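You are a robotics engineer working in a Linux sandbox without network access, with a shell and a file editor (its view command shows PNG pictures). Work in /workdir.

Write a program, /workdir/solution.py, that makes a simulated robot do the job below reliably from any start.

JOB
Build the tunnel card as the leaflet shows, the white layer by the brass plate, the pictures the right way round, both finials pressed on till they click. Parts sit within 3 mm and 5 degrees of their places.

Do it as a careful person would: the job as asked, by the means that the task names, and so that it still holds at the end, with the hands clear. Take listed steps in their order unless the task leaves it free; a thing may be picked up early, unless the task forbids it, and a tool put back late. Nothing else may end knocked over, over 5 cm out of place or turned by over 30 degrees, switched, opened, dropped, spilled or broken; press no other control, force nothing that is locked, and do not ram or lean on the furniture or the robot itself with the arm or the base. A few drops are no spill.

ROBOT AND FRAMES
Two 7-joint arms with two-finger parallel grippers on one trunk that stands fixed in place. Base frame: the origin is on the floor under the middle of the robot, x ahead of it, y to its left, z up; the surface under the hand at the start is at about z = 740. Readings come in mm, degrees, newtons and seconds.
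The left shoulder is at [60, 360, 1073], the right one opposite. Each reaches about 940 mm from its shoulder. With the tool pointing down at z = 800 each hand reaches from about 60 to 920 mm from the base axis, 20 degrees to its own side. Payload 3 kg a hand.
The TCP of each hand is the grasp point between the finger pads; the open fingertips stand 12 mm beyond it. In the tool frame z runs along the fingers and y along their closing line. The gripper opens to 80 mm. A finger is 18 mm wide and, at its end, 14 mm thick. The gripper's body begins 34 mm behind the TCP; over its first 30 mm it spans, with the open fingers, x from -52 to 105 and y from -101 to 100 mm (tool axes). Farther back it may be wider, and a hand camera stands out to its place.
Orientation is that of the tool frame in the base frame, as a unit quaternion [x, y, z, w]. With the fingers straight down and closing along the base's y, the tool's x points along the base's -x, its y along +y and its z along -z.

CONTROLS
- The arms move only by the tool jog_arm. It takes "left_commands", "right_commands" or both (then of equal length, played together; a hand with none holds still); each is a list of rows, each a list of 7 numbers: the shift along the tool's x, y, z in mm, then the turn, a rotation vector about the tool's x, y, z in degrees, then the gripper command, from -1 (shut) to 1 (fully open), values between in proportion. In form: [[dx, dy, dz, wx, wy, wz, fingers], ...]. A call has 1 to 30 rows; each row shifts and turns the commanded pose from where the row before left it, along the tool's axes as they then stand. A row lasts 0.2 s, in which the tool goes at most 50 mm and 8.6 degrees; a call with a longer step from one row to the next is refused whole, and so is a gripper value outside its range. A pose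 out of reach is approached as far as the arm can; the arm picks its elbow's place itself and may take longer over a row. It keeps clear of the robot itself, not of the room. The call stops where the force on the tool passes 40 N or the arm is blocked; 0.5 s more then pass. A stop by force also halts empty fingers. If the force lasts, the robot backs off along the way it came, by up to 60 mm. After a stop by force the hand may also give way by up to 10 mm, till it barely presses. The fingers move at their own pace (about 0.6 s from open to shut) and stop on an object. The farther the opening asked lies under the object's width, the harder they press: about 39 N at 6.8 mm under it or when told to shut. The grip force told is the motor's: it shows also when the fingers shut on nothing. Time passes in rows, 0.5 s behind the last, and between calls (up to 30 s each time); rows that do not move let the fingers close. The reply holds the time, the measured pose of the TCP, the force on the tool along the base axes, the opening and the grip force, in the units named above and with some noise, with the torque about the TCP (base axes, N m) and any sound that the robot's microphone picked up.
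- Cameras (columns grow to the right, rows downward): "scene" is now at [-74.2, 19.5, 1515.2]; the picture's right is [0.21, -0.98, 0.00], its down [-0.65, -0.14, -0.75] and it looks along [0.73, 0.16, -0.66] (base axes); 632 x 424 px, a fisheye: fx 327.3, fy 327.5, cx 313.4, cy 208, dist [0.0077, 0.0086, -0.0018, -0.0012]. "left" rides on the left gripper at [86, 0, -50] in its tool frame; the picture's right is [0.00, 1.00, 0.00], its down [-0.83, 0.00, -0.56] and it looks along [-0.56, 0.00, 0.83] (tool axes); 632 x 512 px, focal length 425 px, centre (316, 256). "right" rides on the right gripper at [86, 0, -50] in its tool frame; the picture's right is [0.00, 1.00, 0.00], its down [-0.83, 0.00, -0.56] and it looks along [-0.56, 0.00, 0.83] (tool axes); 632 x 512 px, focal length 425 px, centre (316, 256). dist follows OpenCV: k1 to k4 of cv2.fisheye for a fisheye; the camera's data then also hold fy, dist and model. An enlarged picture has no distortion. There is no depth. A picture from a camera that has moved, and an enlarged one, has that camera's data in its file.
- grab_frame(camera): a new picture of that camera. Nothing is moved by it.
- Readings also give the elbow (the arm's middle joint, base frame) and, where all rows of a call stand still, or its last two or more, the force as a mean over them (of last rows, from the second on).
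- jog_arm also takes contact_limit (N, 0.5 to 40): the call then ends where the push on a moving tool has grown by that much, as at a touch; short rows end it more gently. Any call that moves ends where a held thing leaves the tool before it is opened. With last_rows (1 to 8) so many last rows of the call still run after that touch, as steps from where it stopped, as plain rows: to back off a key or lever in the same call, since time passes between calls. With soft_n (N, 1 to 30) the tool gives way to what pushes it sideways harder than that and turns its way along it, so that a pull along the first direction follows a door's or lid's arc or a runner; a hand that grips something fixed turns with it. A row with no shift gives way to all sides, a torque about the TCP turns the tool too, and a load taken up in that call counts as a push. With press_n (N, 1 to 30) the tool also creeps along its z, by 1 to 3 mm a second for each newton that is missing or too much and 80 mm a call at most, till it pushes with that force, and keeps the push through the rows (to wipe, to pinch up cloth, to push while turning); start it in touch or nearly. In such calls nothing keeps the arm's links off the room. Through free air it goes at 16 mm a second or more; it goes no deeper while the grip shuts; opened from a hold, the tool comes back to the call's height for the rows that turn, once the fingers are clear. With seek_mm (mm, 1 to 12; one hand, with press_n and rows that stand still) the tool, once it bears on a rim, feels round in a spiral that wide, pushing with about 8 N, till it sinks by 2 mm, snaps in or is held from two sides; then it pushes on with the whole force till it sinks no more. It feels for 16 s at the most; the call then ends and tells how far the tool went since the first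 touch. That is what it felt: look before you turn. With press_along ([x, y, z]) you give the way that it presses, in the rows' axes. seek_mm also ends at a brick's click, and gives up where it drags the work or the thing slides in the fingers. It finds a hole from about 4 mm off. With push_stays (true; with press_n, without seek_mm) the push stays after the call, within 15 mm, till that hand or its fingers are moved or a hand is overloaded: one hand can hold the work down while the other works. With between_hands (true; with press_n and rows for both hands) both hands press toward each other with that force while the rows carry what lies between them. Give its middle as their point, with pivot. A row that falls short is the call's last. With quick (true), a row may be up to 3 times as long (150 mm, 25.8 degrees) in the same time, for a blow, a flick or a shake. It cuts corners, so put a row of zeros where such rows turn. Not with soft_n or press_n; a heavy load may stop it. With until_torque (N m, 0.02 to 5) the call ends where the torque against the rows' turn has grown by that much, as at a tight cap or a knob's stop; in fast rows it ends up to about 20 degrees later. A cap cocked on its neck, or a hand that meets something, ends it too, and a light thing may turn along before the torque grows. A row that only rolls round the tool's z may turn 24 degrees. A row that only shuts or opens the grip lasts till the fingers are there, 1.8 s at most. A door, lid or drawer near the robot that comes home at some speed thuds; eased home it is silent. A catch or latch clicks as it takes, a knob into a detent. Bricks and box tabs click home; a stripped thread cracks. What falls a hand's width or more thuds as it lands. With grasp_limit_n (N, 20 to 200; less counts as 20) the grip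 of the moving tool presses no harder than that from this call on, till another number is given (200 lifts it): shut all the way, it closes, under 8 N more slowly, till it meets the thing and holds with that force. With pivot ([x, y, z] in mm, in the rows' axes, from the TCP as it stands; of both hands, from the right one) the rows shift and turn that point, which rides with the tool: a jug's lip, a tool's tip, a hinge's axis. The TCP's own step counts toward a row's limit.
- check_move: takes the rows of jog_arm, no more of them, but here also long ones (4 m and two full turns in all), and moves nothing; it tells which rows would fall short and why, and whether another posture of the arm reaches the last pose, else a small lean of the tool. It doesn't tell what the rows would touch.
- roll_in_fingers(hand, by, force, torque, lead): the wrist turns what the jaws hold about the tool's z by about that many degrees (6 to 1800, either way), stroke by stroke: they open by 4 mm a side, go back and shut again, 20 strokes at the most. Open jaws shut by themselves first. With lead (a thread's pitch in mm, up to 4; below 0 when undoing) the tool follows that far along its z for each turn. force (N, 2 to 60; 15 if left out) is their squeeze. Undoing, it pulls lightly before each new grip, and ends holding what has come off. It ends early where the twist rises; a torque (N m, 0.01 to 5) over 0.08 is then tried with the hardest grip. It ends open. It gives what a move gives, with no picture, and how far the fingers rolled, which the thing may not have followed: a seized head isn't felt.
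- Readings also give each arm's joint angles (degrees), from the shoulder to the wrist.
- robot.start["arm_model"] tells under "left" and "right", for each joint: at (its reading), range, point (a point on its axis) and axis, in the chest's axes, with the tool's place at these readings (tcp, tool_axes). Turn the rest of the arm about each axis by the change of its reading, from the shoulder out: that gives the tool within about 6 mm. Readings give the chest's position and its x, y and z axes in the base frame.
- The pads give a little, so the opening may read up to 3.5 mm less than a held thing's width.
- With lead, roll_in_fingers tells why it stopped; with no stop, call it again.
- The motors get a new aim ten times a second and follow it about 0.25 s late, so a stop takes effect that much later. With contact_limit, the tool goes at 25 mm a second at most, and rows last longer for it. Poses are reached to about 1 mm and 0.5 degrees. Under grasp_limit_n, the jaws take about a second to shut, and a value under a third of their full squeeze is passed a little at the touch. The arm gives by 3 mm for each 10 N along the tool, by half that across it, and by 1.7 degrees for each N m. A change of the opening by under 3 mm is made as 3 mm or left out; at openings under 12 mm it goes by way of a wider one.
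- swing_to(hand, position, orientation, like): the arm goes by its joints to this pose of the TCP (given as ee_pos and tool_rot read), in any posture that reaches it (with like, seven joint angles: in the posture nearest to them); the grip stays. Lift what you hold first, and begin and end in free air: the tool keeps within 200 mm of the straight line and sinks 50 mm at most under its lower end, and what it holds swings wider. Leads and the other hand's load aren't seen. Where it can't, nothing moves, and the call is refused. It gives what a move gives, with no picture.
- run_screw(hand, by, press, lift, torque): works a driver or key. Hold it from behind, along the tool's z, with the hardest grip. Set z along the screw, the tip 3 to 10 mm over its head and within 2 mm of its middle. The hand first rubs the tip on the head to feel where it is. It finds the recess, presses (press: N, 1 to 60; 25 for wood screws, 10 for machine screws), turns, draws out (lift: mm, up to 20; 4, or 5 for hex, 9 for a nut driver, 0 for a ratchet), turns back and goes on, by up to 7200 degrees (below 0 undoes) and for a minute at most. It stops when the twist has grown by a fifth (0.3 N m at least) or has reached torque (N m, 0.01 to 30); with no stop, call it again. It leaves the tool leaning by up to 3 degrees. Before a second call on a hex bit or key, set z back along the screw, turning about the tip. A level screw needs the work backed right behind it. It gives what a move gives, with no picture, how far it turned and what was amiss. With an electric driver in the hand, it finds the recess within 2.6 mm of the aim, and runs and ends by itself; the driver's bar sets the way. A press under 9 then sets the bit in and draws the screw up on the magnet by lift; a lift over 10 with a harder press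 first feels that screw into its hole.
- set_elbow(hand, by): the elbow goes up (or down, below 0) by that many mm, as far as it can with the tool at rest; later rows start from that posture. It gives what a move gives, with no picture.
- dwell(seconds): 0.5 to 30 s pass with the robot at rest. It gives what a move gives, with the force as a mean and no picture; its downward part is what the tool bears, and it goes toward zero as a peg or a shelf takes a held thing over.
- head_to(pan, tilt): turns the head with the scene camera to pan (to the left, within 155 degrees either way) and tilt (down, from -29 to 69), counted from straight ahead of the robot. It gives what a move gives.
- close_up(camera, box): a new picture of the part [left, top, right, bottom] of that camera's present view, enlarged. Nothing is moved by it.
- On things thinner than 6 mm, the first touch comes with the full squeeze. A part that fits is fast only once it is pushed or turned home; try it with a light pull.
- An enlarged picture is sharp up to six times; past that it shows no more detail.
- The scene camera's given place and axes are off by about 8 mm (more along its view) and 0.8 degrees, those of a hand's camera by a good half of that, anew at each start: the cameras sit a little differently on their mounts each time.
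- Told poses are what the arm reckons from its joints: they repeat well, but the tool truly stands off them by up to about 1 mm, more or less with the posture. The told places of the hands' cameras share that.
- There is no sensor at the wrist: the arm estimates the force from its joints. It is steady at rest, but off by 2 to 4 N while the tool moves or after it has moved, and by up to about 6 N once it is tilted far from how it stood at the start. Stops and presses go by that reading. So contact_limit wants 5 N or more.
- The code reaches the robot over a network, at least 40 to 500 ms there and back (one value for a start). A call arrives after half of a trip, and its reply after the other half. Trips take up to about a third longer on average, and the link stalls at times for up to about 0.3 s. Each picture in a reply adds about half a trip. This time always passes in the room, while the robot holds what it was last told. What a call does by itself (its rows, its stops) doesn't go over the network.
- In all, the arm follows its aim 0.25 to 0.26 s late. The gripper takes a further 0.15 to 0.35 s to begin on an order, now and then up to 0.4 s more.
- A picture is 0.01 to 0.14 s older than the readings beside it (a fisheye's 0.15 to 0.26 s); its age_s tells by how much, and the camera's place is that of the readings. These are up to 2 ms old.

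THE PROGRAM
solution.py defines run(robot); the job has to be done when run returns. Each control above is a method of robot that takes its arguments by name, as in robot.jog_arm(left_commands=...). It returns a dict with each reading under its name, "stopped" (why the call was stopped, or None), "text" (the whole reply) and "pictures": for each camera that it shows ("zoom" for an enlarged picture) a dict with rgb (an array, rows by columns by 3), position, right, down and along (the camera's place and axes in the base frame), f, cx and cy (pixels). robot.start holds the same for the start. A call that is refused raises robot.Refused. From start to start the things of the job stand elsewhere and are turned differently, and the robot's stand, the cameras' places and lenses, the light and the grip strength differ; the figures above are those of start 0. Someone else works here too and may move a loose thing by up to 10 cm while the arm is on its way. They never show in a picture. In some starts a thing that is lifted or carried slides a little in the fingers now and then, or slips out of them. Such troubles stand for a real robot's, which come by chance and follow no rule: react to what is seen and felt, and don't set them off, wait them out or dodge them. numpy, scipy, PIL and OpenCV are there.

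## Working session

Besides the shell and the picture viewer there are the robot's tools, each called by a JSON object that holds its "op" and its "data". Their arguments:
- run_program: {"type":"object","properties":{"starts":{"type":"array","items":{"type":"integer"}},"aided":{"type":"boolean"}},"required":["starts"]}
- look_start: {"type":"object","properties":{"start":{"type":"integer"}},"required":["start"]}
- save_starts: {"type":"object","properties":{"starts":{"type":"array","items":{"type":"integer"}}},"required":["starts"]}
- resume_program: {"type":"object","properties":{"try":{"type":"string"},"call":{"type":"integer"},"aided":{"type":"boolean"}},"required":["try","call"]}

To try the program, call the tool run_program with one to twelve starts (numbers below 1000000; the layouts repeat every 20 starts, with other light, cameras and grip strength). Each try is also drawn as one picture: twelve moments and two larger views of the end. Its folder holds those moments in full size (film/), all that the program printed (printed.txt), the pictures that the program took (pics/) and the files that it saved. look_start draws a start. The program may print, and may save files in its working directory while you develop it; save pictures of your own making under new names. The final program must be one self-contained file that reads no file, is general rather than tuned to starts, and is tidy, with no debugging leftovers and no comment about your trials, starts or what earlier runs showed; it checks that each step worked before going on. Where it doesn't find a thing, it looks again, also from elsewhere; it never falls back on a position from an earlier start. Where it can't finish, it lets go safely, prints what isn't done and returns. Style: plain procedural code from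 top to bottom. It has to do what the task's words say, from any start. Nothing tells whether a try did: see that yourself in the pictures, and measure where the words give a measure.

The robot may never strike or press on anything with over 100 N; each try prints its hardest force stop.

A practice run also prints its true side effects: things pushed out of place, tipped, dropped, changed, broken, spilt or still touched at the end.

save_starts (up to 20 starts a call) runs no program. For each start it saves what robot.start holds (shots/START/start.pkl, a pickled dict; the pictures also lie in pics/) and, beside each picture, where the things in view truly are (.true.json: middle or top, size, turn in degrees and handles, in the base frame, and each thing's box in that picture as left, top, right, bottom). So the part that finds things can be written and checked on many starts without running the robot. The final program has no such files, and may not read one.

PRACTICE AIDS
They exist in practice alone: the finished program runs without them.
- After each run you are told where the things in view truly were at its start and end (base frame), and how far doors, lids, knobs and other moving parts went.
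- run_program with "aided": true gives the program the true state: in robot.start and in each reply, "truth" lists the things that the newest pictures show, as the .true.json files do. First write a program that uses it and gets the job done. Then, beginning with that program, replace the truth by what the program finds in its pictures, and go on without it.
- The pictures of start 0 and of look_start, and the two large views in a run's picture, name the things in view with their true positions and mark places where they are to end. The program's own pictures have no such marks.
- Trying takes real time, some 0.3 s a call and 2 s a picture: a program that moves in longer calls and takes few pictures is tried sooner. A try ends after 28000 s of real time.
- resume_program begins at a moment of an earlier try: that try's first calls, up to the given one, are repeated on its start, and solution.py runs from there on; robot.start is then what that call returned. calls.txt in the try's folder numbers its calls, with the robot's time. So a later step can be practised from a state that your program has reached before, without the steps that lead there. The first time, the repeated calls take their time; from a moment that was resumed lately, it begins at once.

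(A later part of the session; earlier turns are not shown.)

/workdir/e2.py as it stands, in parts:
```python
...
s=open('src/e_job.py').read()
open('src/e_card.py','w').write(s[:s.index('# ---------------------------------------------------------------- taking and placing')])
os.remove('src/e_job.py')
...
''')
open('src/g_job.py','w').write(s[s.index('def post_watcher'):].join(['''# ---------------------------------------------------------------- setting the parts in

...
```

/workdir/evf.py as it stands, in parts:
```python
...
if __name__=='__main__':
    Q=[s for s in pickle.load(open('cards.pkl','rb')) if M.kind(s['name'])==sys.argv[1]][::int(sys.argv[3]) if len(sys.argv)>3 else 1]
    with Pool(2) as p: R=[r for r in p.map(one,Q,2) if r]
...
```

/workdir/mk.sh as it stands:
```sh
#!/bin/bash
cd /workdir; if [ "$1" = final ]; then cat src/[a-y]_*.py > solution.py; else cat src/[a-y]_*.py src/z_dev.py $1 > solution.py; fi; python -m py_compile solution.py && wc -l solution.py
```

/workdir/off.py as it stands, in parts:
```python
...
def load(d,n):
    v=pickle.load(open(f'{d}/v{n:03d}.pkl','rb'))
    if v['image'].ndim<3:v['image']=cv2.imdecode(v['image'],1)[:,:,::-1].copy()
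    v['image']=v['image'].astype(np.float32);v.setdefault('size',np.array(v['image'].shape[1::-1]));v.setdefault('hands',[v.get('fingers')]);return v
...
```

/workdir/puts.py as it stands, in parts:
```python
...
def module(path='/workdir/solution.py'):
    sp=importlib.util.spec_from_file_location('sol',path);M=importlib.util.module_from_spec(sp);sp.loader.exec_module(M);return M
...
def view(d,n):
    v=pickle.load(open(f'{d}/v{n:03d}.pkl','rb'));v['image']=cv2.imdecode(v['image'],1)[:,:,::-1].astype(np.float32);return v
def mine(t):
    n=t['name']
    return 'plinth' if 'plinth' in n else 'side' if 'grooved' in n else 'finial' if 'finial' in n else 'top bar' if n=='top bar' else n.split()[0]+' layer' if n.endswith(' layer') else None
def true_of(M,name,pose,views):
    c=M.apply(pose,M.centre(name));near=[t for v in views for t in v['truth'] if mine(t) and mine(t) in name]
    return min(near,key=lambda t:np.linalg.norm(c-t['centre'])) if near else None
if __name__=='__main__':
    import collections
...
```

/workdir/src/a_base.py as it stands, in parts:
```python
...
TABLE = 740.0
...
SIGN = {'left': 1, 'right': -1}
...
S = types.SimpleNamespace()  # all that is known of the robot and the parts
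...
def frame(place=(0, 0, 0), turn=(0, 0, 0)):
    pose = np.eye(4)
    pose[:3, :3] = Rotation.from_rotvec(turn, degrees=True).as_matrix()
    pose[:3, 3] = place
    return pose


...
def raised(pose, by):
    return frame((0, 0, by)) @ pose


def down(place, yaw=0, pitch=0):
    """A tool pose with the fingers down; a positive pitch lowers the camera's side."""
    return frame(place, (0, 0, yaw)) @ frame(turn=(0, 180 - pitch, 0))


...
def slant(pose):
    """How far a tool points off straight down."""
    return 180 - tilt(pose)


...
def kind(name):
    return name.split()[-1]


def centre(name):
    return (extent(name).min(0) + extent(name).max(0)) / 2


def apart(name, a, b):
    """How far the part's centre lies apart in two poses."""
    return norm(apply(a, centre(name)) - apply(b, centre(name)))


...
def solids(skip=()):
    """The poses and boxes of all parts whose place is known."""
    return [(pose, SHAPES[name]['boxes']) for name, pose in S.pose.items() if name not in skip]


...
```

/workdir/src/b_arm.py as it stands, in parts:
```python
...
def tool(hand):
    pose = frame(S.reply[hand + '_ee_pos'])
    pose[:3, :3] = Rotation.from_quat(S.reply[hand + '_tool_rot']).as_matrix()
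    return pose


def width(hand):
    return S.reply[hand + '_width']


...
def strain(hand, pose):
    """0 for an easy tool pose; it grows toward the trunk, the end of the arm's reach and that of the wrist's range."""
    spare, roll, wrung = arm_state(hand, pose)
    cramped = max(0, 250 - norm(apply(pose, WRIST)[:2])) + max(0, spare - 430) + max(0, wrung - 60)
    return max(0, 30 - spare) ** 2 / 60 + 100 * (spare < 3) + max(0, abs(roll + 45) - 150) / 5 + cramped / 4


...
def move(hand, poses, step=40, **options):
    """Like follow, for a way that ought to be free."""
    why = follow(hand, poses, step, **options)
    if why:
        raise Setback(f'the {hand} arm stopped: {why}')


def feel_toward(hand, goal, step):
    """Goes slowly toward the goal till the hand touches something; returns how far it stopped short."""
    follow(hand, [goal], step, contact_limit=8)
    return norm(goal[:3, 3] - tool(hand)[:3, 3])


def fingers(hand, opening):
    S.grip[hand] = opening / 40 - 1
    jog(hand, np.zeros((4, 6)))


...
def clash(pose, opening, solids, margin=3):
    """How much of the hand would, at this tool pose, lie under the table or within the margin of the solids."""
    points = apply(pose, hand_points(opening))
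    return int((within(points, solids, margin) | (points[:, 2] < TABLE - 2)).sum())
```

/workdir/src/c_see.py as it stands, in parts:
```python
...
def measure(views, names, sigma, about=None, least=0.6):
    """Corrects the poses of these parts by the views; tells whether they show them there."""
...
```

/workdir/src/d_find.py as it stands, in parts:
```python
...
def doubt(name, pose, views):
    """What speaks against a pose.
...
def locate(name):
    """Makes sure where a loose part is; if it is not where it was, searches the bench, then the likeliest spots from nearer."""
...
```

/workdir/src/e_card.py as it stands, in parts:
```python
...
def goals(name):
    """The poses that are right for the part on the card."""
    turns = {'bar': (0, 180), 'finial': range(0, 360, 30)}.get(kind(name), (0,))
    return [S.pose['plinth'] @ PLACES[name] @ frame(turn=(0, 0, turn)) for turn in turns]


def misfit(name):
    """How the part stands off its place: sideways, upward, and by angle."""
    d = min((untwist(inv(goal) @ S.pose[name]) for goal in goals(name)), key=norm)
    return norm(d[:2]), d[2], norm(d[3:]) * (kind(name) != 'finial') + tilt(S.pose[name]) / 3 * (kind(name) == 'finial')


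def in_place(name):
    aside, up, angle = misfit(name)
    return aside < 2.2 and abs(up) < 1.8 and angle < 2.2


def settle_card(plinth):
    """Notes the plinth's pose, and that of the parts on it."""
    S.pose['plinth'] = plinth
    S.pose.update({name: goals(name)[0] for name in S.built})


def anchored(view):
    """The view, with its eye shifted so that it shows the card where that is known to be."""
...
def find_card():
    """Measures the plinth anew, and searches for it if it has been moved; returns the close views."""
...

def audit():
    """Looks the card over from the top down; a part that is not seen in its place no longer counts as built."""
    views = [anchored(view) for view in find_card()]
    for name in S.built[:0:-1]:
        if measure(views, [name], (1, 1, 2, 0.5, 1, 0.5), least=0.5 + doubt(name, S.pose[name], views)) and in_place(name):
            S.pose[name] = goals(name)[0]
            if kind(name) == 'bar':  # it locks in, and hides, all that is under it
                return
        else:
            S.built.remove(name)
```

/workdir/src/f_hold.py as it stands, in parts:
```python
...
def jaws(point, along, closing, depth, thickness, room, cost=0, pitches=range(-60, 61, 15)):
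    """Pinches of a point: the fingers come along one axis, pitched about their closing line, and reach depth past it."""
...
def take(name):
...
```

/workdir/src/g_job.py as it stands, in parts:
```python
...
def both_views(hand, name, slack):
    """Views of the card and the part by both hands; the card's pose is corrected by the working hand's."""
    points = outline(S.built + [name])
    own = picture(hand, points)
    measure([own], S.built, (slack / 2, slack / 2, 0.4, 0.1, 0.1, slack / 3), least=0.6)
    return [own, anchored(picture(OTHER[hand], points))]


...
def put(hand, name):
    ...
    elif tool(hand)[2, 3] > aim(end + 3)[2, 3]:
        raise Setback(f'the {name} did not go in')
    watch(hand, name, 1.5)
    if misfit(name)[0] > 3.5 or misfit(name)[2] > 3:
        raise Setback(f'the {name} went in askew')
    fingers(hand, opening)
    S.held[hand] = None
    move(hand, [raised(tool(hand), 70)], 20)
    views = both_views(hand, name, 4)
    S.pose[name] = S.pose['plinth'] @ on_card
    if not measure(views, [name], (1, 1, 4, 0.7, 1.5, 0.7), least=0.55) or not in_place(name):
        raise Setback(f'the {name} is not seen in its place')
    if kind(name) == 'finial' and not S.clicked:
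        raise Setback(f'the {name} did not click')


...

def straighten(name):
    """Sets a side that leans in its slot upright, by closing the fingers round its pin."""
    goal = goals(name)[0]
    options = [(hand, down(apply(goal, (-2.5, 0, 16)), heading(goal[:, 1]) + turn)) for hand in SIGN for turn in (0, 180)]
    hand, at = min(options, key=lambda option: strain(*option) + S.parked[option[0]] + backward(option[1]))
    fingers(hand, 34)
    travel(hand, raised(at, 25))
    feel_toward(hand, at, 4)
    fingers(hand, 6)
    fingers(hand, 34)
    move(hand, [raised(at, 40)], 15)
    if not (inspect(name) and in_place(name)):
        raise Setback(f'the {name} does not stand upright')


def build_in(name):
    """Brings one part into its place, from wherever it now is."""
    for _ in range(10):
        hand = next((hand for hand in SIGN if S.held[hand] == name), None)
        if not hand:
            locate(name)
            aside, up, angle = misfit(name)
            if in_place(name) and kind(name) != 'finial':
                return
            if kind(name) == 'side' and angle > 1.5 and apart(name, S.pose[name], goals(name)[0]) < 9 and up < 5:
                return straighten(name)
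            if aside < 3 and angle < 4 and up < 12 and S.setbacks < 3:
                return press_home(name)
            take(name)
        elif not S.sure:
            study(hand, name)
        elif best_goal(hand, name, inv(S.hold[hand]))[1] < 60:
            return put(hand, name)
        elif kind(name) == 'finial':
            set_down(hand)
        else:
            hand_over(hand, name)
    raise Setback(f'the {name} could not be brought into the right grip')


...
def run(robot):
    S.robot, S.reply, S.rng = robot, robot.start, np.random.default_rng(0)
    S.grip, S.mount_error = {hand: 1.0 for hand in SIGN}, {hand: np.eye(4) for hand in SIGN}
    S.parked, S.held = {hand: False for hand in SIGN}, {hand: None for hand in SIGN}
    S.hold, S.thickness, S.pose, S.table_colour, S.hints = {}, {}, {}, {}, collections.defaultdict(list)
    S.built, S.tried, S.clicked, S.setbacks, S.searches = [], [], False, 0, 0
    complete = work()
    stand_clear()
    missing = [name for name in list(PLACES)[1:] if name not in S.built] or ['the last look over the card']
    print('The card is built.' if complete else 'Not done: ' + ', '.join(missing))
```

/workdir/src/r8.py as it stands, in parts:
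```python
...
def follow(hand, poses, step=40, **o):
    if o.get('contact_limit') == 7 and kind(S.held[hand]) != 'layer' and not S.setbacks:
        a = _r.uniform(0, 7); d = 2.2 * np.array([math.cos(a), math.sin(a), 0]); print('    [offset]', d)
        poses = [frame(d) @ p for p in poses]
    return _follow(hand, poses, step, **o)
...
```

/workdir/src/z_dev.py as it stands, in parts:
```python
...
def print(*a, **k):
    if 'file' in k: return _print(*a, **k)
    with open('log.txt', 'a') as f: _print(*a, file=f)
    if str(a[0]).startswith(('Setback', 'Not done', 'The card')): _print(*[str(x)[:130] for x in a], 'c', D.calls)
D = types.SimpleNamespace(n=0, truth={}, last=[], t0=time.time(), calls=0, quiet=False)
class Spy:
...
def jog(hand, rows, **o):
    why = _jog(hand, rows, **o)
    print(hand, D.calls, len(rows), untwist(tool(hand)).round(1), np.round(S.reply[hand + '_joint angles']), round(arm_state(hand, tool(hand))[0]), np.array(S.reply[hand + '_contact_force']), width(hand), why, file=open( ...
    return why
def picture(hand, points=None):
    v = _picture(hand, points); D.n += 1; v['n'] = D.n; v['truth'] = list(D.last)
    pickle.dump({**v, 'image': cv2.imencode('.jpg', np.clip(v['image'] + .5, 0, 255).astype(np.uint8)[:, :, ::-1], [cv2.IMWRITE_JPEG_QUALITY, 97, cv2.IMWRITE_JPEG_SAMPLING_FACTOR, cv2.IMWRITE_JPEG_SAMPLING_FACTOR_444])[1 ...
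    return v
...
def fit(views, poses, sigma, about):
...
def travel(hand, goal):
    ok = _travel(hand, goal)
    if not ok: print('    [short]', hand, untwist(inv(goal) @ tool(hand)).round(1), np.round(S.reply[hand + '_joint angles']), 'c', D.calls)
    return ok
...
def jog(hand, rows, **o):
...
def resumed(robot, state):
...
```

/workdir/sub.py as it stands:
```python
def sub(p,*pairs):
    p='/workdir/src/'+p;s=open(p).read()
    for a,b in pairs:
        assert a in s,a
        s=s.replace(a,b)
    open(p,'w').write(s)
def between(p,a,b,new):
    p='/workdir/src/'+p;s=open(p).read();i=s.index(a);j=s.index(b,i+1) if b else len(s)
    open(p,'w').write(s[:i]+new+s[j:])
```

```bash
cd /workdir && cut -c1-260 runs/032_start317/truth.txt; cut -c1-150 runs/032_start317/log.txt | grep -v "plinth++" | head -70
```

```text
Setback truth start [('tunne', [544.0, -1.0, 750.0], 170.0, 0), ('green', [549.0, 18.0, 817.0], 171.0, 2), ('groov', [480.0, 10.0, 805.0], -10.0, 4), ('groov', [608.0, -13.0, 805.0], 170.0, 4)]
Setback truth audit [('tunne', [544.0, -1.0, 750.0], 170.0, 0), ('green', [549.0, 18.0, 817.0], 171.0, 2), ('groov', [480.0, 10.0, 805.0], -10.0, 4), ('groov', [608.0, -13.0, 805.0], 170.0, 4)]
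Setback truth second side [('tunne', [544.0, -1.0, 750.0], 170.0, 0), ('green', [550.0, 18.0, 817.0], 171.0, 1), ('groov', [480.0, 10.0, 805.0], -10.0, 4), ('groov', [608.0, -13.0, 805.0], 170.0, 4)]
Setback truth green layer [('tunne', [544.0, -1.0, 750.0], 170.0, 0), ('green', [547.0, 20.0, 802.0], 170.0, 0), ('groov', [483.0, 9.0, 805.0], -10.0, 0), ('groov', [605.0, -11.0, 805.0], 170.0, 0)]
Setback truth audit [('tunne', [544.0, -1.0, 750.0], 170.0, 0), ('green', [547.0, 20.0, 802.0], 170.0, 0), ('groov', [483.0, 9.0, 805.0], -10.0, 0), ('groov', [605.0, -11.0, 805.0], 170.0, 0)]
    v[1, 2] green layer 0.77/[54, 24] d [-0.2  0.3  1.1  0.4  0.6  0.6] vs [ -1.5   0.2 -13.5] tilt 1/2 yaw 170/171
    v[1, 2] green layer 0.77/[54, 24] d [0.  0.3 1.3 0.4 0.3 0.6] vs [ -1.9   0.3 -13.3] tilt 0/2 yaw 170/171
    v[1, 2] green layer 0.78/[54, 24] d [-0.9  0.3 -1.7  0.3  1.2  0.6] vs [ -0.5   0.  -12.4] tilt 1/2 yaw 170/171
    v[1, 2] green layer 0.77/[54, 24] d [-0.6  0.4 -5.4  0.3  1.   0.6] vs [ -1.    0.1 -12.1] tilt 1/2 yaw 170/171
    v[1, 2] green layer 0.95/[56, 36] d [-0.8  0.6  3.1  0.1  1.5  0.4] vs [-0.6 -0.2  0.4] tilt 2/2 yaw 170/171
    v[1, 2] green layer 0.96/[56, 36] d [-0.9  0.7 -0.9  0.1  1.5  0.4] vs [-0.6 -0.2  0.5] tilt 2/2 yaw 170/171
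  audit () c 221 t 430.4
    v[3, 4, 5] blue layer 0.97/[34, 27, 27] d [-0.3  0.3 -0.   0.2 -0.1  0.1] vs [-0.   0.3  0.3] tilt 0/0 yaw 170/170
    misfit (blue layer) -> (0.45 -0.02 0.23)
    v[3, 4, 5] red layer 0.99/[33, 41, 31] d [-0.1  0.   0.   0.1 -0.1  0.1] vs [-0.5 -0.1  0.4] tilt 0/0 yaw 170/170
    misfit (red layer) -> (0.13 0.03 0.18)
    v[3, 4, 5] purple layer 0.96/[31, 44, 34] d [-0.1 -0.1 -0.  -0.1 -0.   0. ] vs [0.2 0.4 0.3] tilt 0/0 yaw 170/170
    misfit (purple layer) -> (0.15 -0.03 0.14)
    v[3, 4, 5] yellow layer 0.96/[46, 69, 22] d [ 0.7 -0.1  0.  -0.   0.  -0. ] vs [ 0.  -0.3  0.3] tilt 0/0 yaw 170/170
    misfit (yellow layer) -> (0.68 0.01 0.01)
    v[3, 4, 5] second side 0.51/[79, 96, 81] d [-0.2 -0.4 -0.6 -0.2  0.8 -0. ] vs [ 2.  -1.1  0. ] tilt 1/4 yaw -10/-10
    v[3, 4, 5] first side 0.61/[87, 97, 94] d [-2.2  0.1 -0.5  0.2 -0.6 -0.1] vs [-2.   0.9  0.1] tilt 1/4 yaw 170/170
    misfit (first side) -> (2.19 -0.49 0.62)
built ['plinth', 'first side', 'yellow layer', 'purple layer', 'red layer', 'blue layer']
  build_in (second side) c 229 t 452.3
    v[6, 7] second side 0.90/[124, 125] d [-3.4  0.1 -0.1 -0.1 -4.1 -0.7] vs [-0.4 -0.1  0.5] tilt 4/4 yaw -10/-10
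    v[6, 7] second side 0.38/[238, 241] d [ 0.4 -0.   0.3 -0.1 -0.2 -0.6] vs [ 2.4 -0.6  0.9] tilt 0/4 yaw 170/-10
    ratings (second side [476.6  10.5 848.2  -0.4  -4.1 -10.4] (v6 v7) 0.70) -> (0.92 0.88)
    inspect (second side) -> True
    misfit (second side) -> (6.39 -0.18 4.13)
    misfit (second side) -> (6.39 -0.18 4.13)
  straighten (second side) c 234 t 467.9
    v[8, 9] second side 0.92/[124, 124] d [-3.3  0.1 -0.2 -0.1 -4.1 -0.7] vs [-0.4 -0.   0.4] tilt 4/4 yaw -10/-10
    v[8, 9] second side 0.42/[236, 241] d [ 0.4 -0.   0.2 -0.1 -0.2 -0.6] vs [ 2.5 -0.6  0.8] tilt 0/4 yaw 170/-10
    ratings (second side [476.6  10.5 848.1  -0.4  -4.1 -10.4] (v8 v9) 0.70) -> (0.91 0.94)
    inspect (second side) -> True
    misfit (second side) -> (6.35 -0.28 4.17)
Setback: the second side does not stand upright
  build_in (green layer) c 244 t 489.6
    v[10, 11] green layer 0.53/[120, 139] d [-2.3  1.9  2.3  0.6 -0.2 -0. ] vs [ -0.9  -0.7 -12.3] tilt 1/1 yaw 170/171
    v[10, 11] green layer 0.46/[125, 131] d [ 0.3 -0.   0.7 -0.4  0.5 -0.3] vs [ -2.5   1.5 -13.9] tilt 1/1 yaw -10/171
    ratings (green layer [549.3  17.7 846.7   0.4   0.8 170.2] (v10 v11) 0.70) -> (0.57 0.53)
    v[10, 11] green layer 0.53/[127, 141] d [-4.6  6.8  6.1 -1.5 -0.2  0.6] vs [-0.  -7.1 -8.6] tilt 2/1 yaw 170/171
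    v[10, 11] green layer 0.54/[129, 141] d [ 4.9 -6.3  6.9  1.1 -0.3  1.1] vs [ 0.3 -6.7 -7.7] tilt 1/1 yaw -9/171
    ratings (green layer [549.9  10.5 851.2   1.1  -0.4  -9.4] (v10 v11) 0.70) -> (0.62 0.59)
    v[10, 11] green layer 0.87/[130, 150] d [-2.7  0.5 15.   0.2 -0.2  0.6] vs [-0.8 -0.6  0.3] tilt 0/1 yaw 170/171
    v[10, 11] green layer 0.76/[127, 150] d [ 2.3 -1.5 13.9 -0.3  1.  -0. ] vs [-1.3 -1.5 -0.7] tilt 1/1 yaw -10/171
    ratings (green layer [549.4  17.5 859.3   0.4   0.2 170.2] (v10 v11) 0.70) -> (0.87 0.88)
    inspect (green layer) -> True
    misfit (green layer) -> (3.10 14.91 0.32)
    misfit (green layer) -> (3.10 14.91 0.32)
  take (green layer) c 248 t 498.0
    plan (green layer) -> (left ([  0.   0.   2.   0. 180.   0.] 3 14 8.00) 0)
    v[12] green layer 0.99/[67] d [ 0.4 -0.2 -0.1 -1.7  0.  -0. ] vs [-0.9  0.9  0.2] tilt 2/1 yaw 170/171
  put (left green layer) c 255 t 514.8
    v[13, 14] green layer 0.88/[54, 85] d [-0.2  0.5 -0.2  0.3  0.2  0.5] vs [-0.8 -1.   0.6] tilt 0/0 yaw 170/170
    v[15, 16] green layer 0.83/[23, 88] d [ 0.   0.2 -0.2 -0.1  0.   0.3] vs [-0.7 -0.7  0.7] tilt 0/0 yaw 169/170
    v[17, 18] green layer 0.92/[11, 14] d [0.5 0.2 0.2 0.  0.2 0.1] vs [-0.1 -1.3  0.3] tilt 0/0 yaw 170/171
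    misfit (green layer) -> (0.12 12.64 0.32)
    misfit (green layer) -> (0.12 12.64 0.32)
    v[19, 20] green layer 0.96/[35, 24] d [ 0.5  0.  -0.4  0.1  0.1 -0. ] vs [-0.5 -1.4  0.3] tilt 0/0 yaw 170/170
    misfit (green layer) -> (0.51 -0.37 0.15)
  audit () c 269 t 533.9
    v[21, 22, 23] blue layer 0.90/[37, 40, 63] d [ 0.1  0.1  0.  -0.  -0.   0.3] vs [-0.3 -0.1  0.7] tilt 0/0 yaw 171/171
    misfit (blue layer) -> (0.10 0.01 0.25)
    v[21, 22, 23] red layer 0.98/[35, 37, 54] d [-0.  -0.  -0.1 -0.   0.2 -0. ] vs [-0.2  0.1  0.6] tilt 0/0 yaw 171/171
    misfit (red layer) -> (0.05 -0.11 0.16)
    v[21, 22, 23] purple layer 0.92/[35, 39, 58] d [-0.  -0.   0.   0.7 -0.   0.2] vs [ 0.3 -1.3  0.7] tilt 1/0 yaw 171/171
    misfit (purple layer) -> (0.03 0.02 0.75)
    v[21, 22, 23] yellow layer 0.97/[63, 65, 55] d [ 0.2 -0.   0.2 -0.   0.1  0.2] vs [ 0.1 -0.5  0.9] tilt 0/0 yaw 171/171
    misfit (yellow layer) -> (0.15 0.18 0.28)
    v[21, 22, 23] first side 0.94/[83, 90, 100] d [-0.   0.  -0.1 -0.1  0.2 -0.3] vs [-0.3  0.2  0.8] tilt 0/0 yaw 171/170
    misfit (first side) -> (0.06 -0.15 0.38)
built ['plinth', 'first side', 'yellow layer', 'purple layer', 'red layer', 'blue layer']
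```

```bash
cd /workdir && python - <<'E'
from sub import *
between('g_job.py',"def straighten(name):","def build_in(name):","")
sub('g_job.py',("""            if kind(name) == 'side' and angle > 1.5 and apart(name, S.pose[name], goals(name)[0]) < 9 and up < 5:
                return straighten(name)
            if aside < 3 and angle < 4 and up < 12 and S.setbacks < 3:
""","""            if aside < 3 and angle < 4 and up < (7 if kind(name) == 'layer' else 12) and S.setbacks < 3:
"""),("""    views = both_views(hand, name, 4)
    S.pose[name] = S.pose['plinth'] @ on_card
    if not measure(views, [name], (1, 1, 4, 0.7, 1.5, 0.7), least=0.55) or not in_place(name):
""","""    if not (seen_on_card(name, both_views(hand, name, 4)) and in_place(name)):
"""))
between('e_card.py',"def audit():",None,'''def seen_on_card(name, views):
    """Measures a part at its place, where it may stand proud or lean; tells whether the views show it there."""
    options = []
    for up in (0, 4, 8, 12, 16):
        pose = raised(goals(name)[0], up)
        motion, share = fit(views, {name: pose}, (0.8, 0.8, 1.2, 0.5, 2, 0.5), pose @ frame(centre(name) * 2))
        options.append((share - up / 200, motion @ pose))
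    share, S.pose[name] = max(options, key=lambda option: option[0])
    return share > 0.55 + doubt(name, S.pose[name], views)


def audit():
    """Looks the card over from the top down; a part that is not seen in its place no longer counts as built.

    A side that merely leans does count: it is held apart by a wedged layer, and rights itself once that is drawn out.
    """
    views = [anchored(view) for view in find_card()]
    for name in S.built[:0:-1]:
        if seen_on_card(name, views) and (in_place(name) or kind(name) == 'side' and misfit(name)[1] < 3):
            S.pose[name] = goals(name)[0]
            if kind(name) == 'bar':  # it locks in, and hides, all that is under it
                return
        else:
            S.built.remove(name)

''')
E
./mk.sh final; cat > evs.py <<'E'
from puts import *
from multiprocessing import Pool
from numpy.linalg import inv,norm
M=module();S=M.S;frame=M.frame;S.held={}
def rep(d,name,views):
    S.table_colour=views[0]['table_colour'];was=S.pose[name]
    seen=M.seen_on_card(name,views);t=true_of(M,name,M.goals(name)[0],views);m=M.misfit(name)
    dz=t['centre'][2]-{'layer':802,'side':805,'bar':851,'finial':862}[M.kind(name)] if t else -99
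    r=(d[14:],name,views[0]['n'],bool(seen),bool(M.in_place(name)),np.round(m,1),round(M.doubt(name,S.pose[name],views),2),dz);S.pose[name]=was;return r
def one(s):
    if 'views' in s:
        V=[view(s['dir'],n) for n in s['views']];S.pose=dict(V[0]['poses']);S.built=V[0]['built']
        if not M.measure(V,S.built,(5,5,.4,0,0,3),least=.7): return []
        M.settle_card(S.pose['plinth'])
        try: V=[M.anchored(v) for v in V]
        except M.Setback: return []
        out=[]
        for name in S.built[:0:-1]:
            out.append(rep(s['dir'],name,V))
            if 'bar' in name: break
        return out
    name=s['name'];c=s['cards'][-1] if s['cards'] else None
    if not c or len(s['cards'])<len(s['pairs']) or c['width']<={'layer':5,'side':13,'bar':22,'finial':18}[M.kind(name)]: return []
    a,b=s['pairs'][-1];own,oth=view(s['dir'],a),view(s['dir'],b);oth['eye']=c['eye']
    S.pose=dict(c['pose']);S.built=own['built'];return [rep(s['dir'],name,[own,oth])]
if __name__=='__main__':
    if sys.argv[1]=='put': Q=pickle.load(open('cards.pkl','rb'))
    else:
        Q=[]
        for d in sorted(glob.glob('/workdir/runs/02[1-9]_*')+glob.glob('/workdir/runs/031_*')):
            if os.path.exists(d+'/log.txt'):
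                Q+=[{'dir':d,'views':list(map(int,m))} for m in re.findall(r'  audit \(\).*\n(?:    \[.*\n)*    v\[(\d+), (\d+), (\d+)\] plinth',open(d+'/log.txt').read())]
        Q=Q[::2]
    with Pool(2) as p: R=sum(p.map(one,Q,2),[])
    print(len(Q),len(R))
    for r in R:
        if not (r[3] and r[4]) or abs(r[-1])>1: print(*r)
E
export OMP_NUM_THREADS=1 OPENBLAS_NUM_THREADS=1; time python evs.py put; time python evs.py audit
```

```text
1574 solution.py
376 343
026_start134 white layer 154 True False [0.5 9.4 0.2] 0.0 0.0
83 263
021_start110 first side 106 True False [ 6.5 -0.   4.3] 0.0 0.0
024_start125 blue layer 182 False False [2.2 6.6 0.7] 0.5 -6.0
real	1m56.960s
user	3m39.164s
sys	0m11.149s

real	3m32.639s
user	6m50.884s
sys	0m5.903s
```

View /workdir/runs/031_start308/film/11_441s.png

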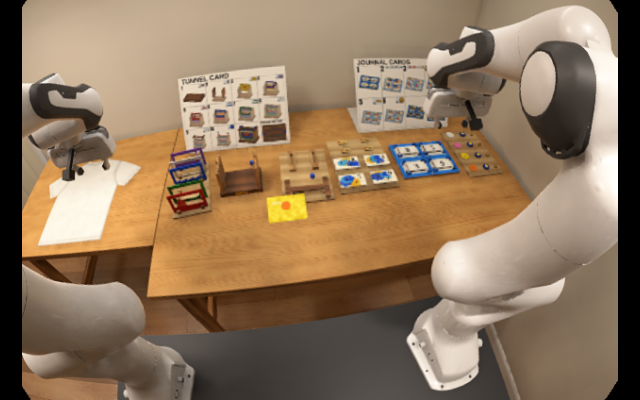

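```bash
cd /workdir && grep -n "Setback\|  build_in\|  audit\|press_home\|  take \|first side" runs/021_start110/log.txt | cut -c1-140 | sed -n 28,62p; python - <<'E'
from puts import *
for n in (100,104,106,112,116,123,130):
    v=pickle.load(open(f'runs/021_start110/v{n:03d}.pkl','rb'));print(n,[(t['name'][:5],t['centre'][2],t['tilt']) for t in v['truth'] if mine(t) and mine(t).split()[-1] in('side','layer')])
E
```

```text
141:  take (red layer) c 151 t 305.9
146:Setback: the left arm stopped: the held thing left the tool c 160
147:  build_in (red layer) c 162 t 328.0
166:  take (red layer) c 189 t 405.2
169:Setback: the fingers did not get hold of the red layer c 197
170:  audit () c 197 t 425.4
181:    v[79, 80, 81] first side 0.87/[70, 74, 60] d [-0.2 -0.1 -0.1  0.1 -0.3  0.1] vs [0.8 0.8 0.7] tilt 0/0 yaw -3/-2
182:    misfit (first side) -> (0.20 -0.06 0.38)
183:  build_in (red layer) c 205 t 446.0
192:  take (red layer) c 211 t 464.1
195:Setback: the fingers did not get hold of the red layer c 219
196:  build_in (red layer) c 219 t 484.5
205:  take (red layer) c 224 t 498.5
208:Setback: the fingers did not get hold of the red layer c 232
210:  build_in (blue layer) c 233 t 520.9
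220:  take (blue layer) c 237 t 527.6
237:Setback: the blue layer did not go in c 258
238:  build_in (blue layer) c 259 t 561.0
266:Setback: the blue layer did not go in c 276
267:  audit () c 277 t 599.1
278:    v[106, 107, 108] first side 0.53/[68, 67, 80] d [-1.  -0.5  1.2  0.1 -0.4  0.3] vs [2.1 0.2 1.8] tilt 0/4 yaw -3/-3
279:    misfit (first side) -> (1.14 1.16 0.52)
280:  build_in (blue layer) c 285 t 618.4
311:Setback: the blue layer did not go in c 304
312:  build_in (blue layer) c 305 t 660.2
340:Setback: the blue layer did not go in c 322
344:  build_in (green layer) c 329 t 719.7
351:  take (green layer) c 333 t 726.1
362:Setback: the green layer did not go in c 348
363:  build_in (green layer) c 349 t 756.4
386:Setback: the card does not look as it should c 361
387:  audit () c 362 t 789.1
391:Setback: the card does not look as it should c 369
392:  build_in (green layer) c 370 t 809.2
415:Setback: the card does not look as it should c 382
100 [('yello', 802.0, 0), ('purpl', 802.0, 1), ('red b', 811.0, 90), ('blue ', 951.0, 2), ('green', 791.0, 0), ('white', 791.0, 4), ('groov', 805.0, 4), ('groov', 805.0, 0)]
104 [('yello', 802.0, 0), ('purpl', 802.0, 1), ('red b', 811.0, 90), ('blue ', 890.0, 0), ('green', 791.0, 0), ('white', 791.0, 4), ('groov', 805.0, 4), ('groov', 805.0, 0)]
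106 [('yello', 802.0, 0), ('purpl', 802.0, 0), ('red b', 812.0, 90), ('blue ', 1003.0, 2), ('green', 791.0, 0), ('white', 791.0, 4), ('groov', 805.0, 4), ('groov', 805.0, 0)]
112 [('yello', 802.0, 0), ('purpl', 802.0, 0), ('red b', 812.0, 90), ('blue ', 912.0, 1), ('green', 791.0, 0), ('white', 791.0, 4), ('groov', 805.0, 4), ('groov', 805.0, 0)]
116 [('yello', 802.0, 0), ('purpl', 802.0, 0), ('red b', 812.0, 90), ('blue ', 890.0, 0), ('green', 791.0, 0), ('white', 791.0, 4), ('groov', 805.0, 4), ('groov', 805.0, 0)]
123 [('yello', 802.0, 0), ('purpl', 802.0, 0), ('red b', 815.0, 90), ('blue ', 891.0, 1), ('green', 791.0, 0), ('white', 791.0, 4), ('groov', 805.0, 4), ('groov', 805.0, 0)]
130 [('yello', 802.0, 0), ('purpl', 802.0, 0), ('red b', 779.0, 90), ('blue ', 782.0, 0), ('green', 891.0, 0), ('white', 791.0, 5), ('groov', 805.0, 0), ('groov', 805.0, 5)]
```

```bash
cd /workdir && cp -r src bak/src_0920; cat > src/r10.py <<'E'
def tr(tag, names=('yellow layer',)):
    print(tag, [(t['name'][:5], t['centre'], t['yaw'], t['tilt']) for t in D.last if mine(t) in names], [width(h) for h in SIGN], 'c', D.calls)
def run(robot):
    try:
        robot = Spy(robot); resumed(robot, '/workdir/runs/031_start317/s0089.pkl')
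        name = 'yellow layer'; locate(name); take(name); hand = 'left'
        travel(hand, down((420, 40, TABLE + 95), 70) @ frame(turn=(20, 0, 0)))
        fingers(hand, 40); S.held[hand] = None; S.hints[name] = [S.pose.pop(name)]
        move(hand, [raised(tool(hand), 80)]); locate(name); tr('lying'); print(S.pose[name])
        pickle.dump({k: v for k, v in vars(S).items() if k not in ('robot', 'reply')}, open(f's{D.calls:04d}.pkl', 'wb'))
        for opening in (76, 50):
            opts = []
            for a, b, s in itertools.product((1, -1), repeat=3):
                d = opening / 2 - 6 - 9
                for p in jaws((a * (60 - d * .707), 0, -d * .707), b * Y, (a * X - Z) * .7071, 1.2, opening - 12, 12, 0, (0,)):
                    at = S.pose[name] @ p.grip
                    opts += [(strain(h, at) + slant(at) + clash(at, opening, solids([name])), h, p) for h in SIGN]
            _, hand, p = min(opts, key=lambda o: o[0]); at = S.pose[name] @ p.grip
            fingers(hand, p.opening); travel(hand, at @ frame((0, 0, -40))); picture(hand)
            follow(hand, [at @ frame((0, 0, -12))], 10); feel_toward(hand, at @ frame((0, 0, 3)), 1); move(hand, [tool(hand) @ frame((0, 0, -1))]); picture(hand); tr('down')
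            S.grip[hand] = -1; jog(hand, np.zeros((8, 6)), grasp_limit_n=20); picture(hand); tr('shut')
            follow(hand, [raised(tool(hand), 60)], 5); picture(hand); tr('up')
            if width(hand) > 10: break
            locate(name)
    except Exception: traceback.print_exc(file=sys.stdout)
E
./mk.sh src/r10.py
```

```text
1721 solution.py
```

{"op": "resume_program", "data": {"try": "031_start317", "call": 89, "aided": true}}

```text
start 317: the program ran to its end; ended at 457 s after 96 calls; force stops 0; side effects: none; picture: runs/033_start317/film.png
truly, at the start (base frame, mm): tunnel card plinth middle [544.0, -1.0, 750.0], turned 170.0 degrees; yellow sky layer middle [578.0, 172.0, 791.0], turned -94.0 degrees; purple cliff layer middle [704.0, 162.0, 791.0], turned -94.0 degrees; red boat layer middle [494.0, 178.0, 791.0], turned -94.0 degrees; blue wave layer middle [620.0, 169.0, 791.0], turned -94.0 degrees; green dune layer middle [538.0, 175.0, 791.0], turned -94.0 degrees; white window layer middle [659.0, 166.0, 791.0], turned -94.0 degrees; grooved side middle [744.0, -136.0, 806.0], turned -84.0 degrees; grooved side middle [751.0, -216.0, 806.0], turned -84.0 degrees; top bar middle [602.0, -190.0, 760.0], turned -84.0 degrees; blue finial middle [668.0, -119.0, 756.0], turned 74.0 degrees; blue finial middle [669.0, -325.0, 747.0], turned -18.0 degrees; frame rest middle [680.0, -182.0, 750.0], turned -84.0 degrees; layer stand middle [599.0, 170.0, 751.0], turned -94.0 degrees; number five card middle [558.0, -403.0, 762.0], turned -90.0 degrees; number eight card middle [644.0, -403.0, 762.0], turned -90.0 degrees
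truly, at the end (base frame, mm): tunnel card plinth middle [546.0, -1.0, 750.0], turned 168.0 degrees; yellow sky layer middle [445.0, 78.0, 741.0], turned 77.0 degrees; red boat layer middle [500.0, 194.0, 791.0], turned -100.0 degrees; green dune layer middle [542.0, 188.0, 791.0], turned -100.0 degrees; grooved side middle [606.0, -13.0, 805.0], turned 168.0 degrees; grooved side middle [486.0, 11.0, 805.0], turned -12.0 degrees; top bar middle [602.0, -190.0, 760.0], turned -85.0 degrees; blue finial middle [669.0, -325.0, 747.0], turned -18.0 degrees; layer stand middle [604.0, 180.0, 751.0], turned -100.0 degrees; number nine card middle [558.0, -515.0, 762.0], turned -90.0 degrees; number five card middle [558.0, -403.0, 762.0], turned -90.0 degrees; number three card middle [644.0, -515.0, 762.0], turned -90.0 degrees; number eight card middle [644.0, -403.0, 762.0], turned -90.0 degrees; card rest middle [650.0, -459.0, 748.0], turned -90.0 degrees; wish tag middle [712.0, -504.0, 758.0], turned -90.0 degrees; wish tag middle [712.0, -414.0, 758.0], turned -90.0 degrees
```

```bash
cd /workdir && grep "^lying\|^down\|^shut\|^up\|stopped\|^\[\|^ \[" runs/033_start317/log.txt | cut -c1-170; ls runs/033_start317/s*.pkl; python - <<'E'
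import glob,os
F=sorted(glob.glob('/workdir/runs/033_start317/pics/*.png'),key=lambda f:int(os.path.basename(f).split('_')[0]));print(len(F),[os.path.basename(f) for f in F[-26:]])
E
```

```text
lying [('yello', [404.0, 47.0, 741.0], 70.0, 90)] [80.0, 79.5] c 132
[[  0.35   0.    -0.94 363.75]
 [  0.94  -0.     0.35  61.85]
 [ -0.    -1.    -0.   741.14]
 [  0.     0.     0.     1.  ]]
    [stopped] stopped in row 16 (left hand): the force on the tool changed by as much as was asked; the commanded pose now lies on the row's line, as far along as t t 332
down [('yello', [404.0, 47.0, 741.0], 70.0, 90)] [76.0, 79.5] c 139
shut [('yello', [432.0, 63.0, 741.0], 72.0, 90)] [0.0, 79.5] c 141
up [('yello', [432.0, 63.0, 741.0], 72.0, 90)] [0.0, 79.5] c 143
    [stopped] stopped in row 16 (left hand): the force on the tool changed by as much as was asked; the commanded pose now lies on the row's line, as far along as t t 438
down [('yello', [432.0, 63.0, 741.0], 72.0, 90)] [49.0, 79.5] c 177
shut [('yello', [445.0, 78.0, 741.0], 77.0, 90)] [0.0, 79.5] c 179
up [('yello', [445.0, 78.0, 741.0], 77.0, 90)] [0.0, 79.5] c 181
runs/033_start317/s0132.pkl
36 ['153_right.png', '155_right.png', '159_zoom.png', '161_zoom.png', '164_left.png', '169_left.png', '171_left.png', '173_left.png', '175_zoom.png', '178_zoom.png', '181_left.png', '183_left.png', '185_left.png', '187_left.png', '191_right.png', '193_right.png', '195_right.png', '197_right.png', '201_zoom.png', '203_zoom.png', '206_left.png', '211_left.png', '213_left.png', '215_left.png', '217_zoom.png', '219_zoom.png']
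```

```bash
cd /workdir && for d in runs/0{11,12,13,14,18,21,22,24,26,27,28,29,30,31}_*; do f=$d/log.txt; [ -f $f ] || f=$d/printed.txt; [ -f $f ] || continue; python - $f <<'E'
import sys,re
L=open(sys.argv[1]).read().split('\n');cur='';ev=[];drop=False
for l in L:
    m=re.match(r'  build_in \((.*)\)',l)
    if m: cur=m[1]
    if 'test drop' in l: drop=True
    if l.startswith('Setback') and ('left the tool' in l or 'no longer in the' in l):
        if not drop: ev.append(cur or '?')
        drop=False
print(sys.argv[1][5:17].replace('_start','_'),ev or '',end='; ')
E
done; echo; grep -n "yellow layer" runs/031_start308/log.txt | sed -n 28,40p | cut -c1-140; sed -n 100,118p runs/031_start308/calls.txt | tr '\n' ';'
```

```text
011_12/ ; 011_13/ ; 011_6/p ; 011_8/p ; 012_20/ ; 012_21/ ; 012_22/ ; 012_23/ ; 012_24/ ; 012_25/ ; 012_26/ ; 012_27/ ; 012_28/ ; 012_29/ ; 013_30/ ; 013_31/ ; 013_32/ ; 013_33/ ; 013_34/ ; 013_35/ ; 013_36/ ; 013_37/ ; 013_38/ ; 013_39/ ; 014_12/ ['purple layer']; 014_41/ ['top bar']; 014_47/ ['second finial']; 014_50/ ['top bar']; 018_100 ; 018_101 ; 018_102 ['first side', 'second side', 'second side']; 018_103 ; 018_104 ; 018_105 ; 018_106 ['second side']; 018_107 ; 021_108 ; 021_109 ; 021_110 ; 021_111 ; 021_112 ; 021_113 ; 021_114 ; 021_115 ; 022_200 ; 024_121 ; 024_122 ; 024_123 ; 024_124 ; 024_125 ; 024_132 ; 026_133 ['first finial']; 026_134 ; 026_135 ; 026_136 ; 026_137 ['white layer']; 026_138 ; 027_202 ; 027_203 ; 027_204 ; 027_205 ; 027_207 ; 027_209 ; 027_210 ; 027_211 ; 027_214 ['?', '?']; 027_215 ; 028_205 ; 028_210 ; 028_211 ; 028_214 ['second side']; 029_205 ; 029_210 ; 030_300 ; 030_301 ; 030_303 ; 030_306 ; 030_308 ['?', '?']; 030_312 ; 030_313 ; 030_316 ; 030_317 ['?']; 030_318 ; 031_303 ; 031_308 ['yellow layer']; 031_317 ;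 
121:    v[46, 47, 48] yellow layer 0.66/[26, 53, 65] d [-0.6 -2.6 -1.1  0.3 15.6  0.3] vs [-0.   0.3 -0.4] tilt 4/4 yaw -90/-90
122:    ratings (yellow layer [489.6  -0.  993.5  -2.4  -3.3 -89.5] (v46 v47 v48) 1) -> (0.65 0.85 0.85)
123:    v[46, 47, 48] yellow layer 0.65/[26, 53, 65] d [-0.5 -2.6 -1.1  0.4 -4.4  0.2] vs [-0.   0.3 -0.4] tilt 4/4 yaw -90/-90
124:    ratings (yellow layer [489.6  -0.  993.5  -2.4  -3.3 -89.5] (v46 v47 v48) 1) -> (0.65 0.85 0.85)
125:    v[46, 47, 48] yellow layer 0.66/[26, 53, 66] d [ -0.5  -2.6  -1.1   0.4 -24.4   0.2] vs [ 0.   0.3 -0.4] tilt 4/4 yaw -90/-90
126:    ratings (yellow layer [489.6  -0.  993.5  -2.4  -3.4 -89.6] (v46 v47 v48) 1) -> (0.62 0.85 0.85)
127:    v[46, 47, 48] yellow layer 0.54/[70, 51, 57] d [-11.6  -3.    4.9   3.2 -12.5  -0.8] vs [-1.9  6.8 -2.3] tilt 28/4 yaw -91/-90
128:    ratings (yellow layer [489.6 -16.1 986.7  20.5  23.8 -88. ] (v46 v47 v48) 1) -> (0.87 0.45 0.46)
129:    v[46, 47, 48] yellow layer 0.46/[79, 20, 33] d [ 5.4 -3.3  2.4  2.9  7.6 -0. ] vs [-1.1 38.3 17.4] tilt 68/4 yaw -95/-90
130:    ratings (yellow layer [489.1  -3.7 985.   52.3  54.2 -79.7] (v46 v47 v48) 1) -> (0.81 0.45 0.30)
131:    v[46, 47, 48] yellow layer 0.56/[65, 27, 32] d [-3.  -2.9  0.3  3.  -6.5 -1.5] vs [-1.2 30.9 22.6] tilt 74/4 yaw -97/-90
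132:    ratings (yellow layer [489.6 -12.5 986.1  56.   59.2 -76.9] (v46 v47 v48) 1) -> (0.80 0.56 0.26)
133:  put (left yellow layer) c 116 t 260.4
100 230.6 s jog_arm;101 233.5 s jog_arm;102 238.0 s jog_arm;103 238.3 s close_up;104 238.8 s close_up;105 241.2 s jog_arm;106 241.4 s close_up;107 241.9 s close_up;108 244.2 s jog_arm;109 245.4 s jog_arm;110 249.7 s jog_arm;111 252.9 s jog_arm;112 253.1 s grab_frame;113 256.7 s jog_arm;114 257.0 s close_up;115 260.4 s jog_arm;116 260.6 s close_up;117 266.3 s jog_arm;118 267.4 s jog_arm;
```

```bash
cd /workdir && ./mk.sh final && wc -l solution.py && cp solution.py bak/solution_034.py && python3 -c "import ast;ast.parse(open('solution.py').read())" && cat mk.sh && python3 -m pyflakes solution.py 2>&1 | head
```

```text
1574 solution.py
1574 solution.py
#!/bin/bash
cd /workdir; if [ "$1" = final ]; then cat src/[a-y]_*.py > solution.py; else cat src/[a-y]_*.py src/z_dev.py $1 > solution.py; fi; python -m py_compile solution.py && wc -l solution.py
python3.13: No module named pyflakes
```

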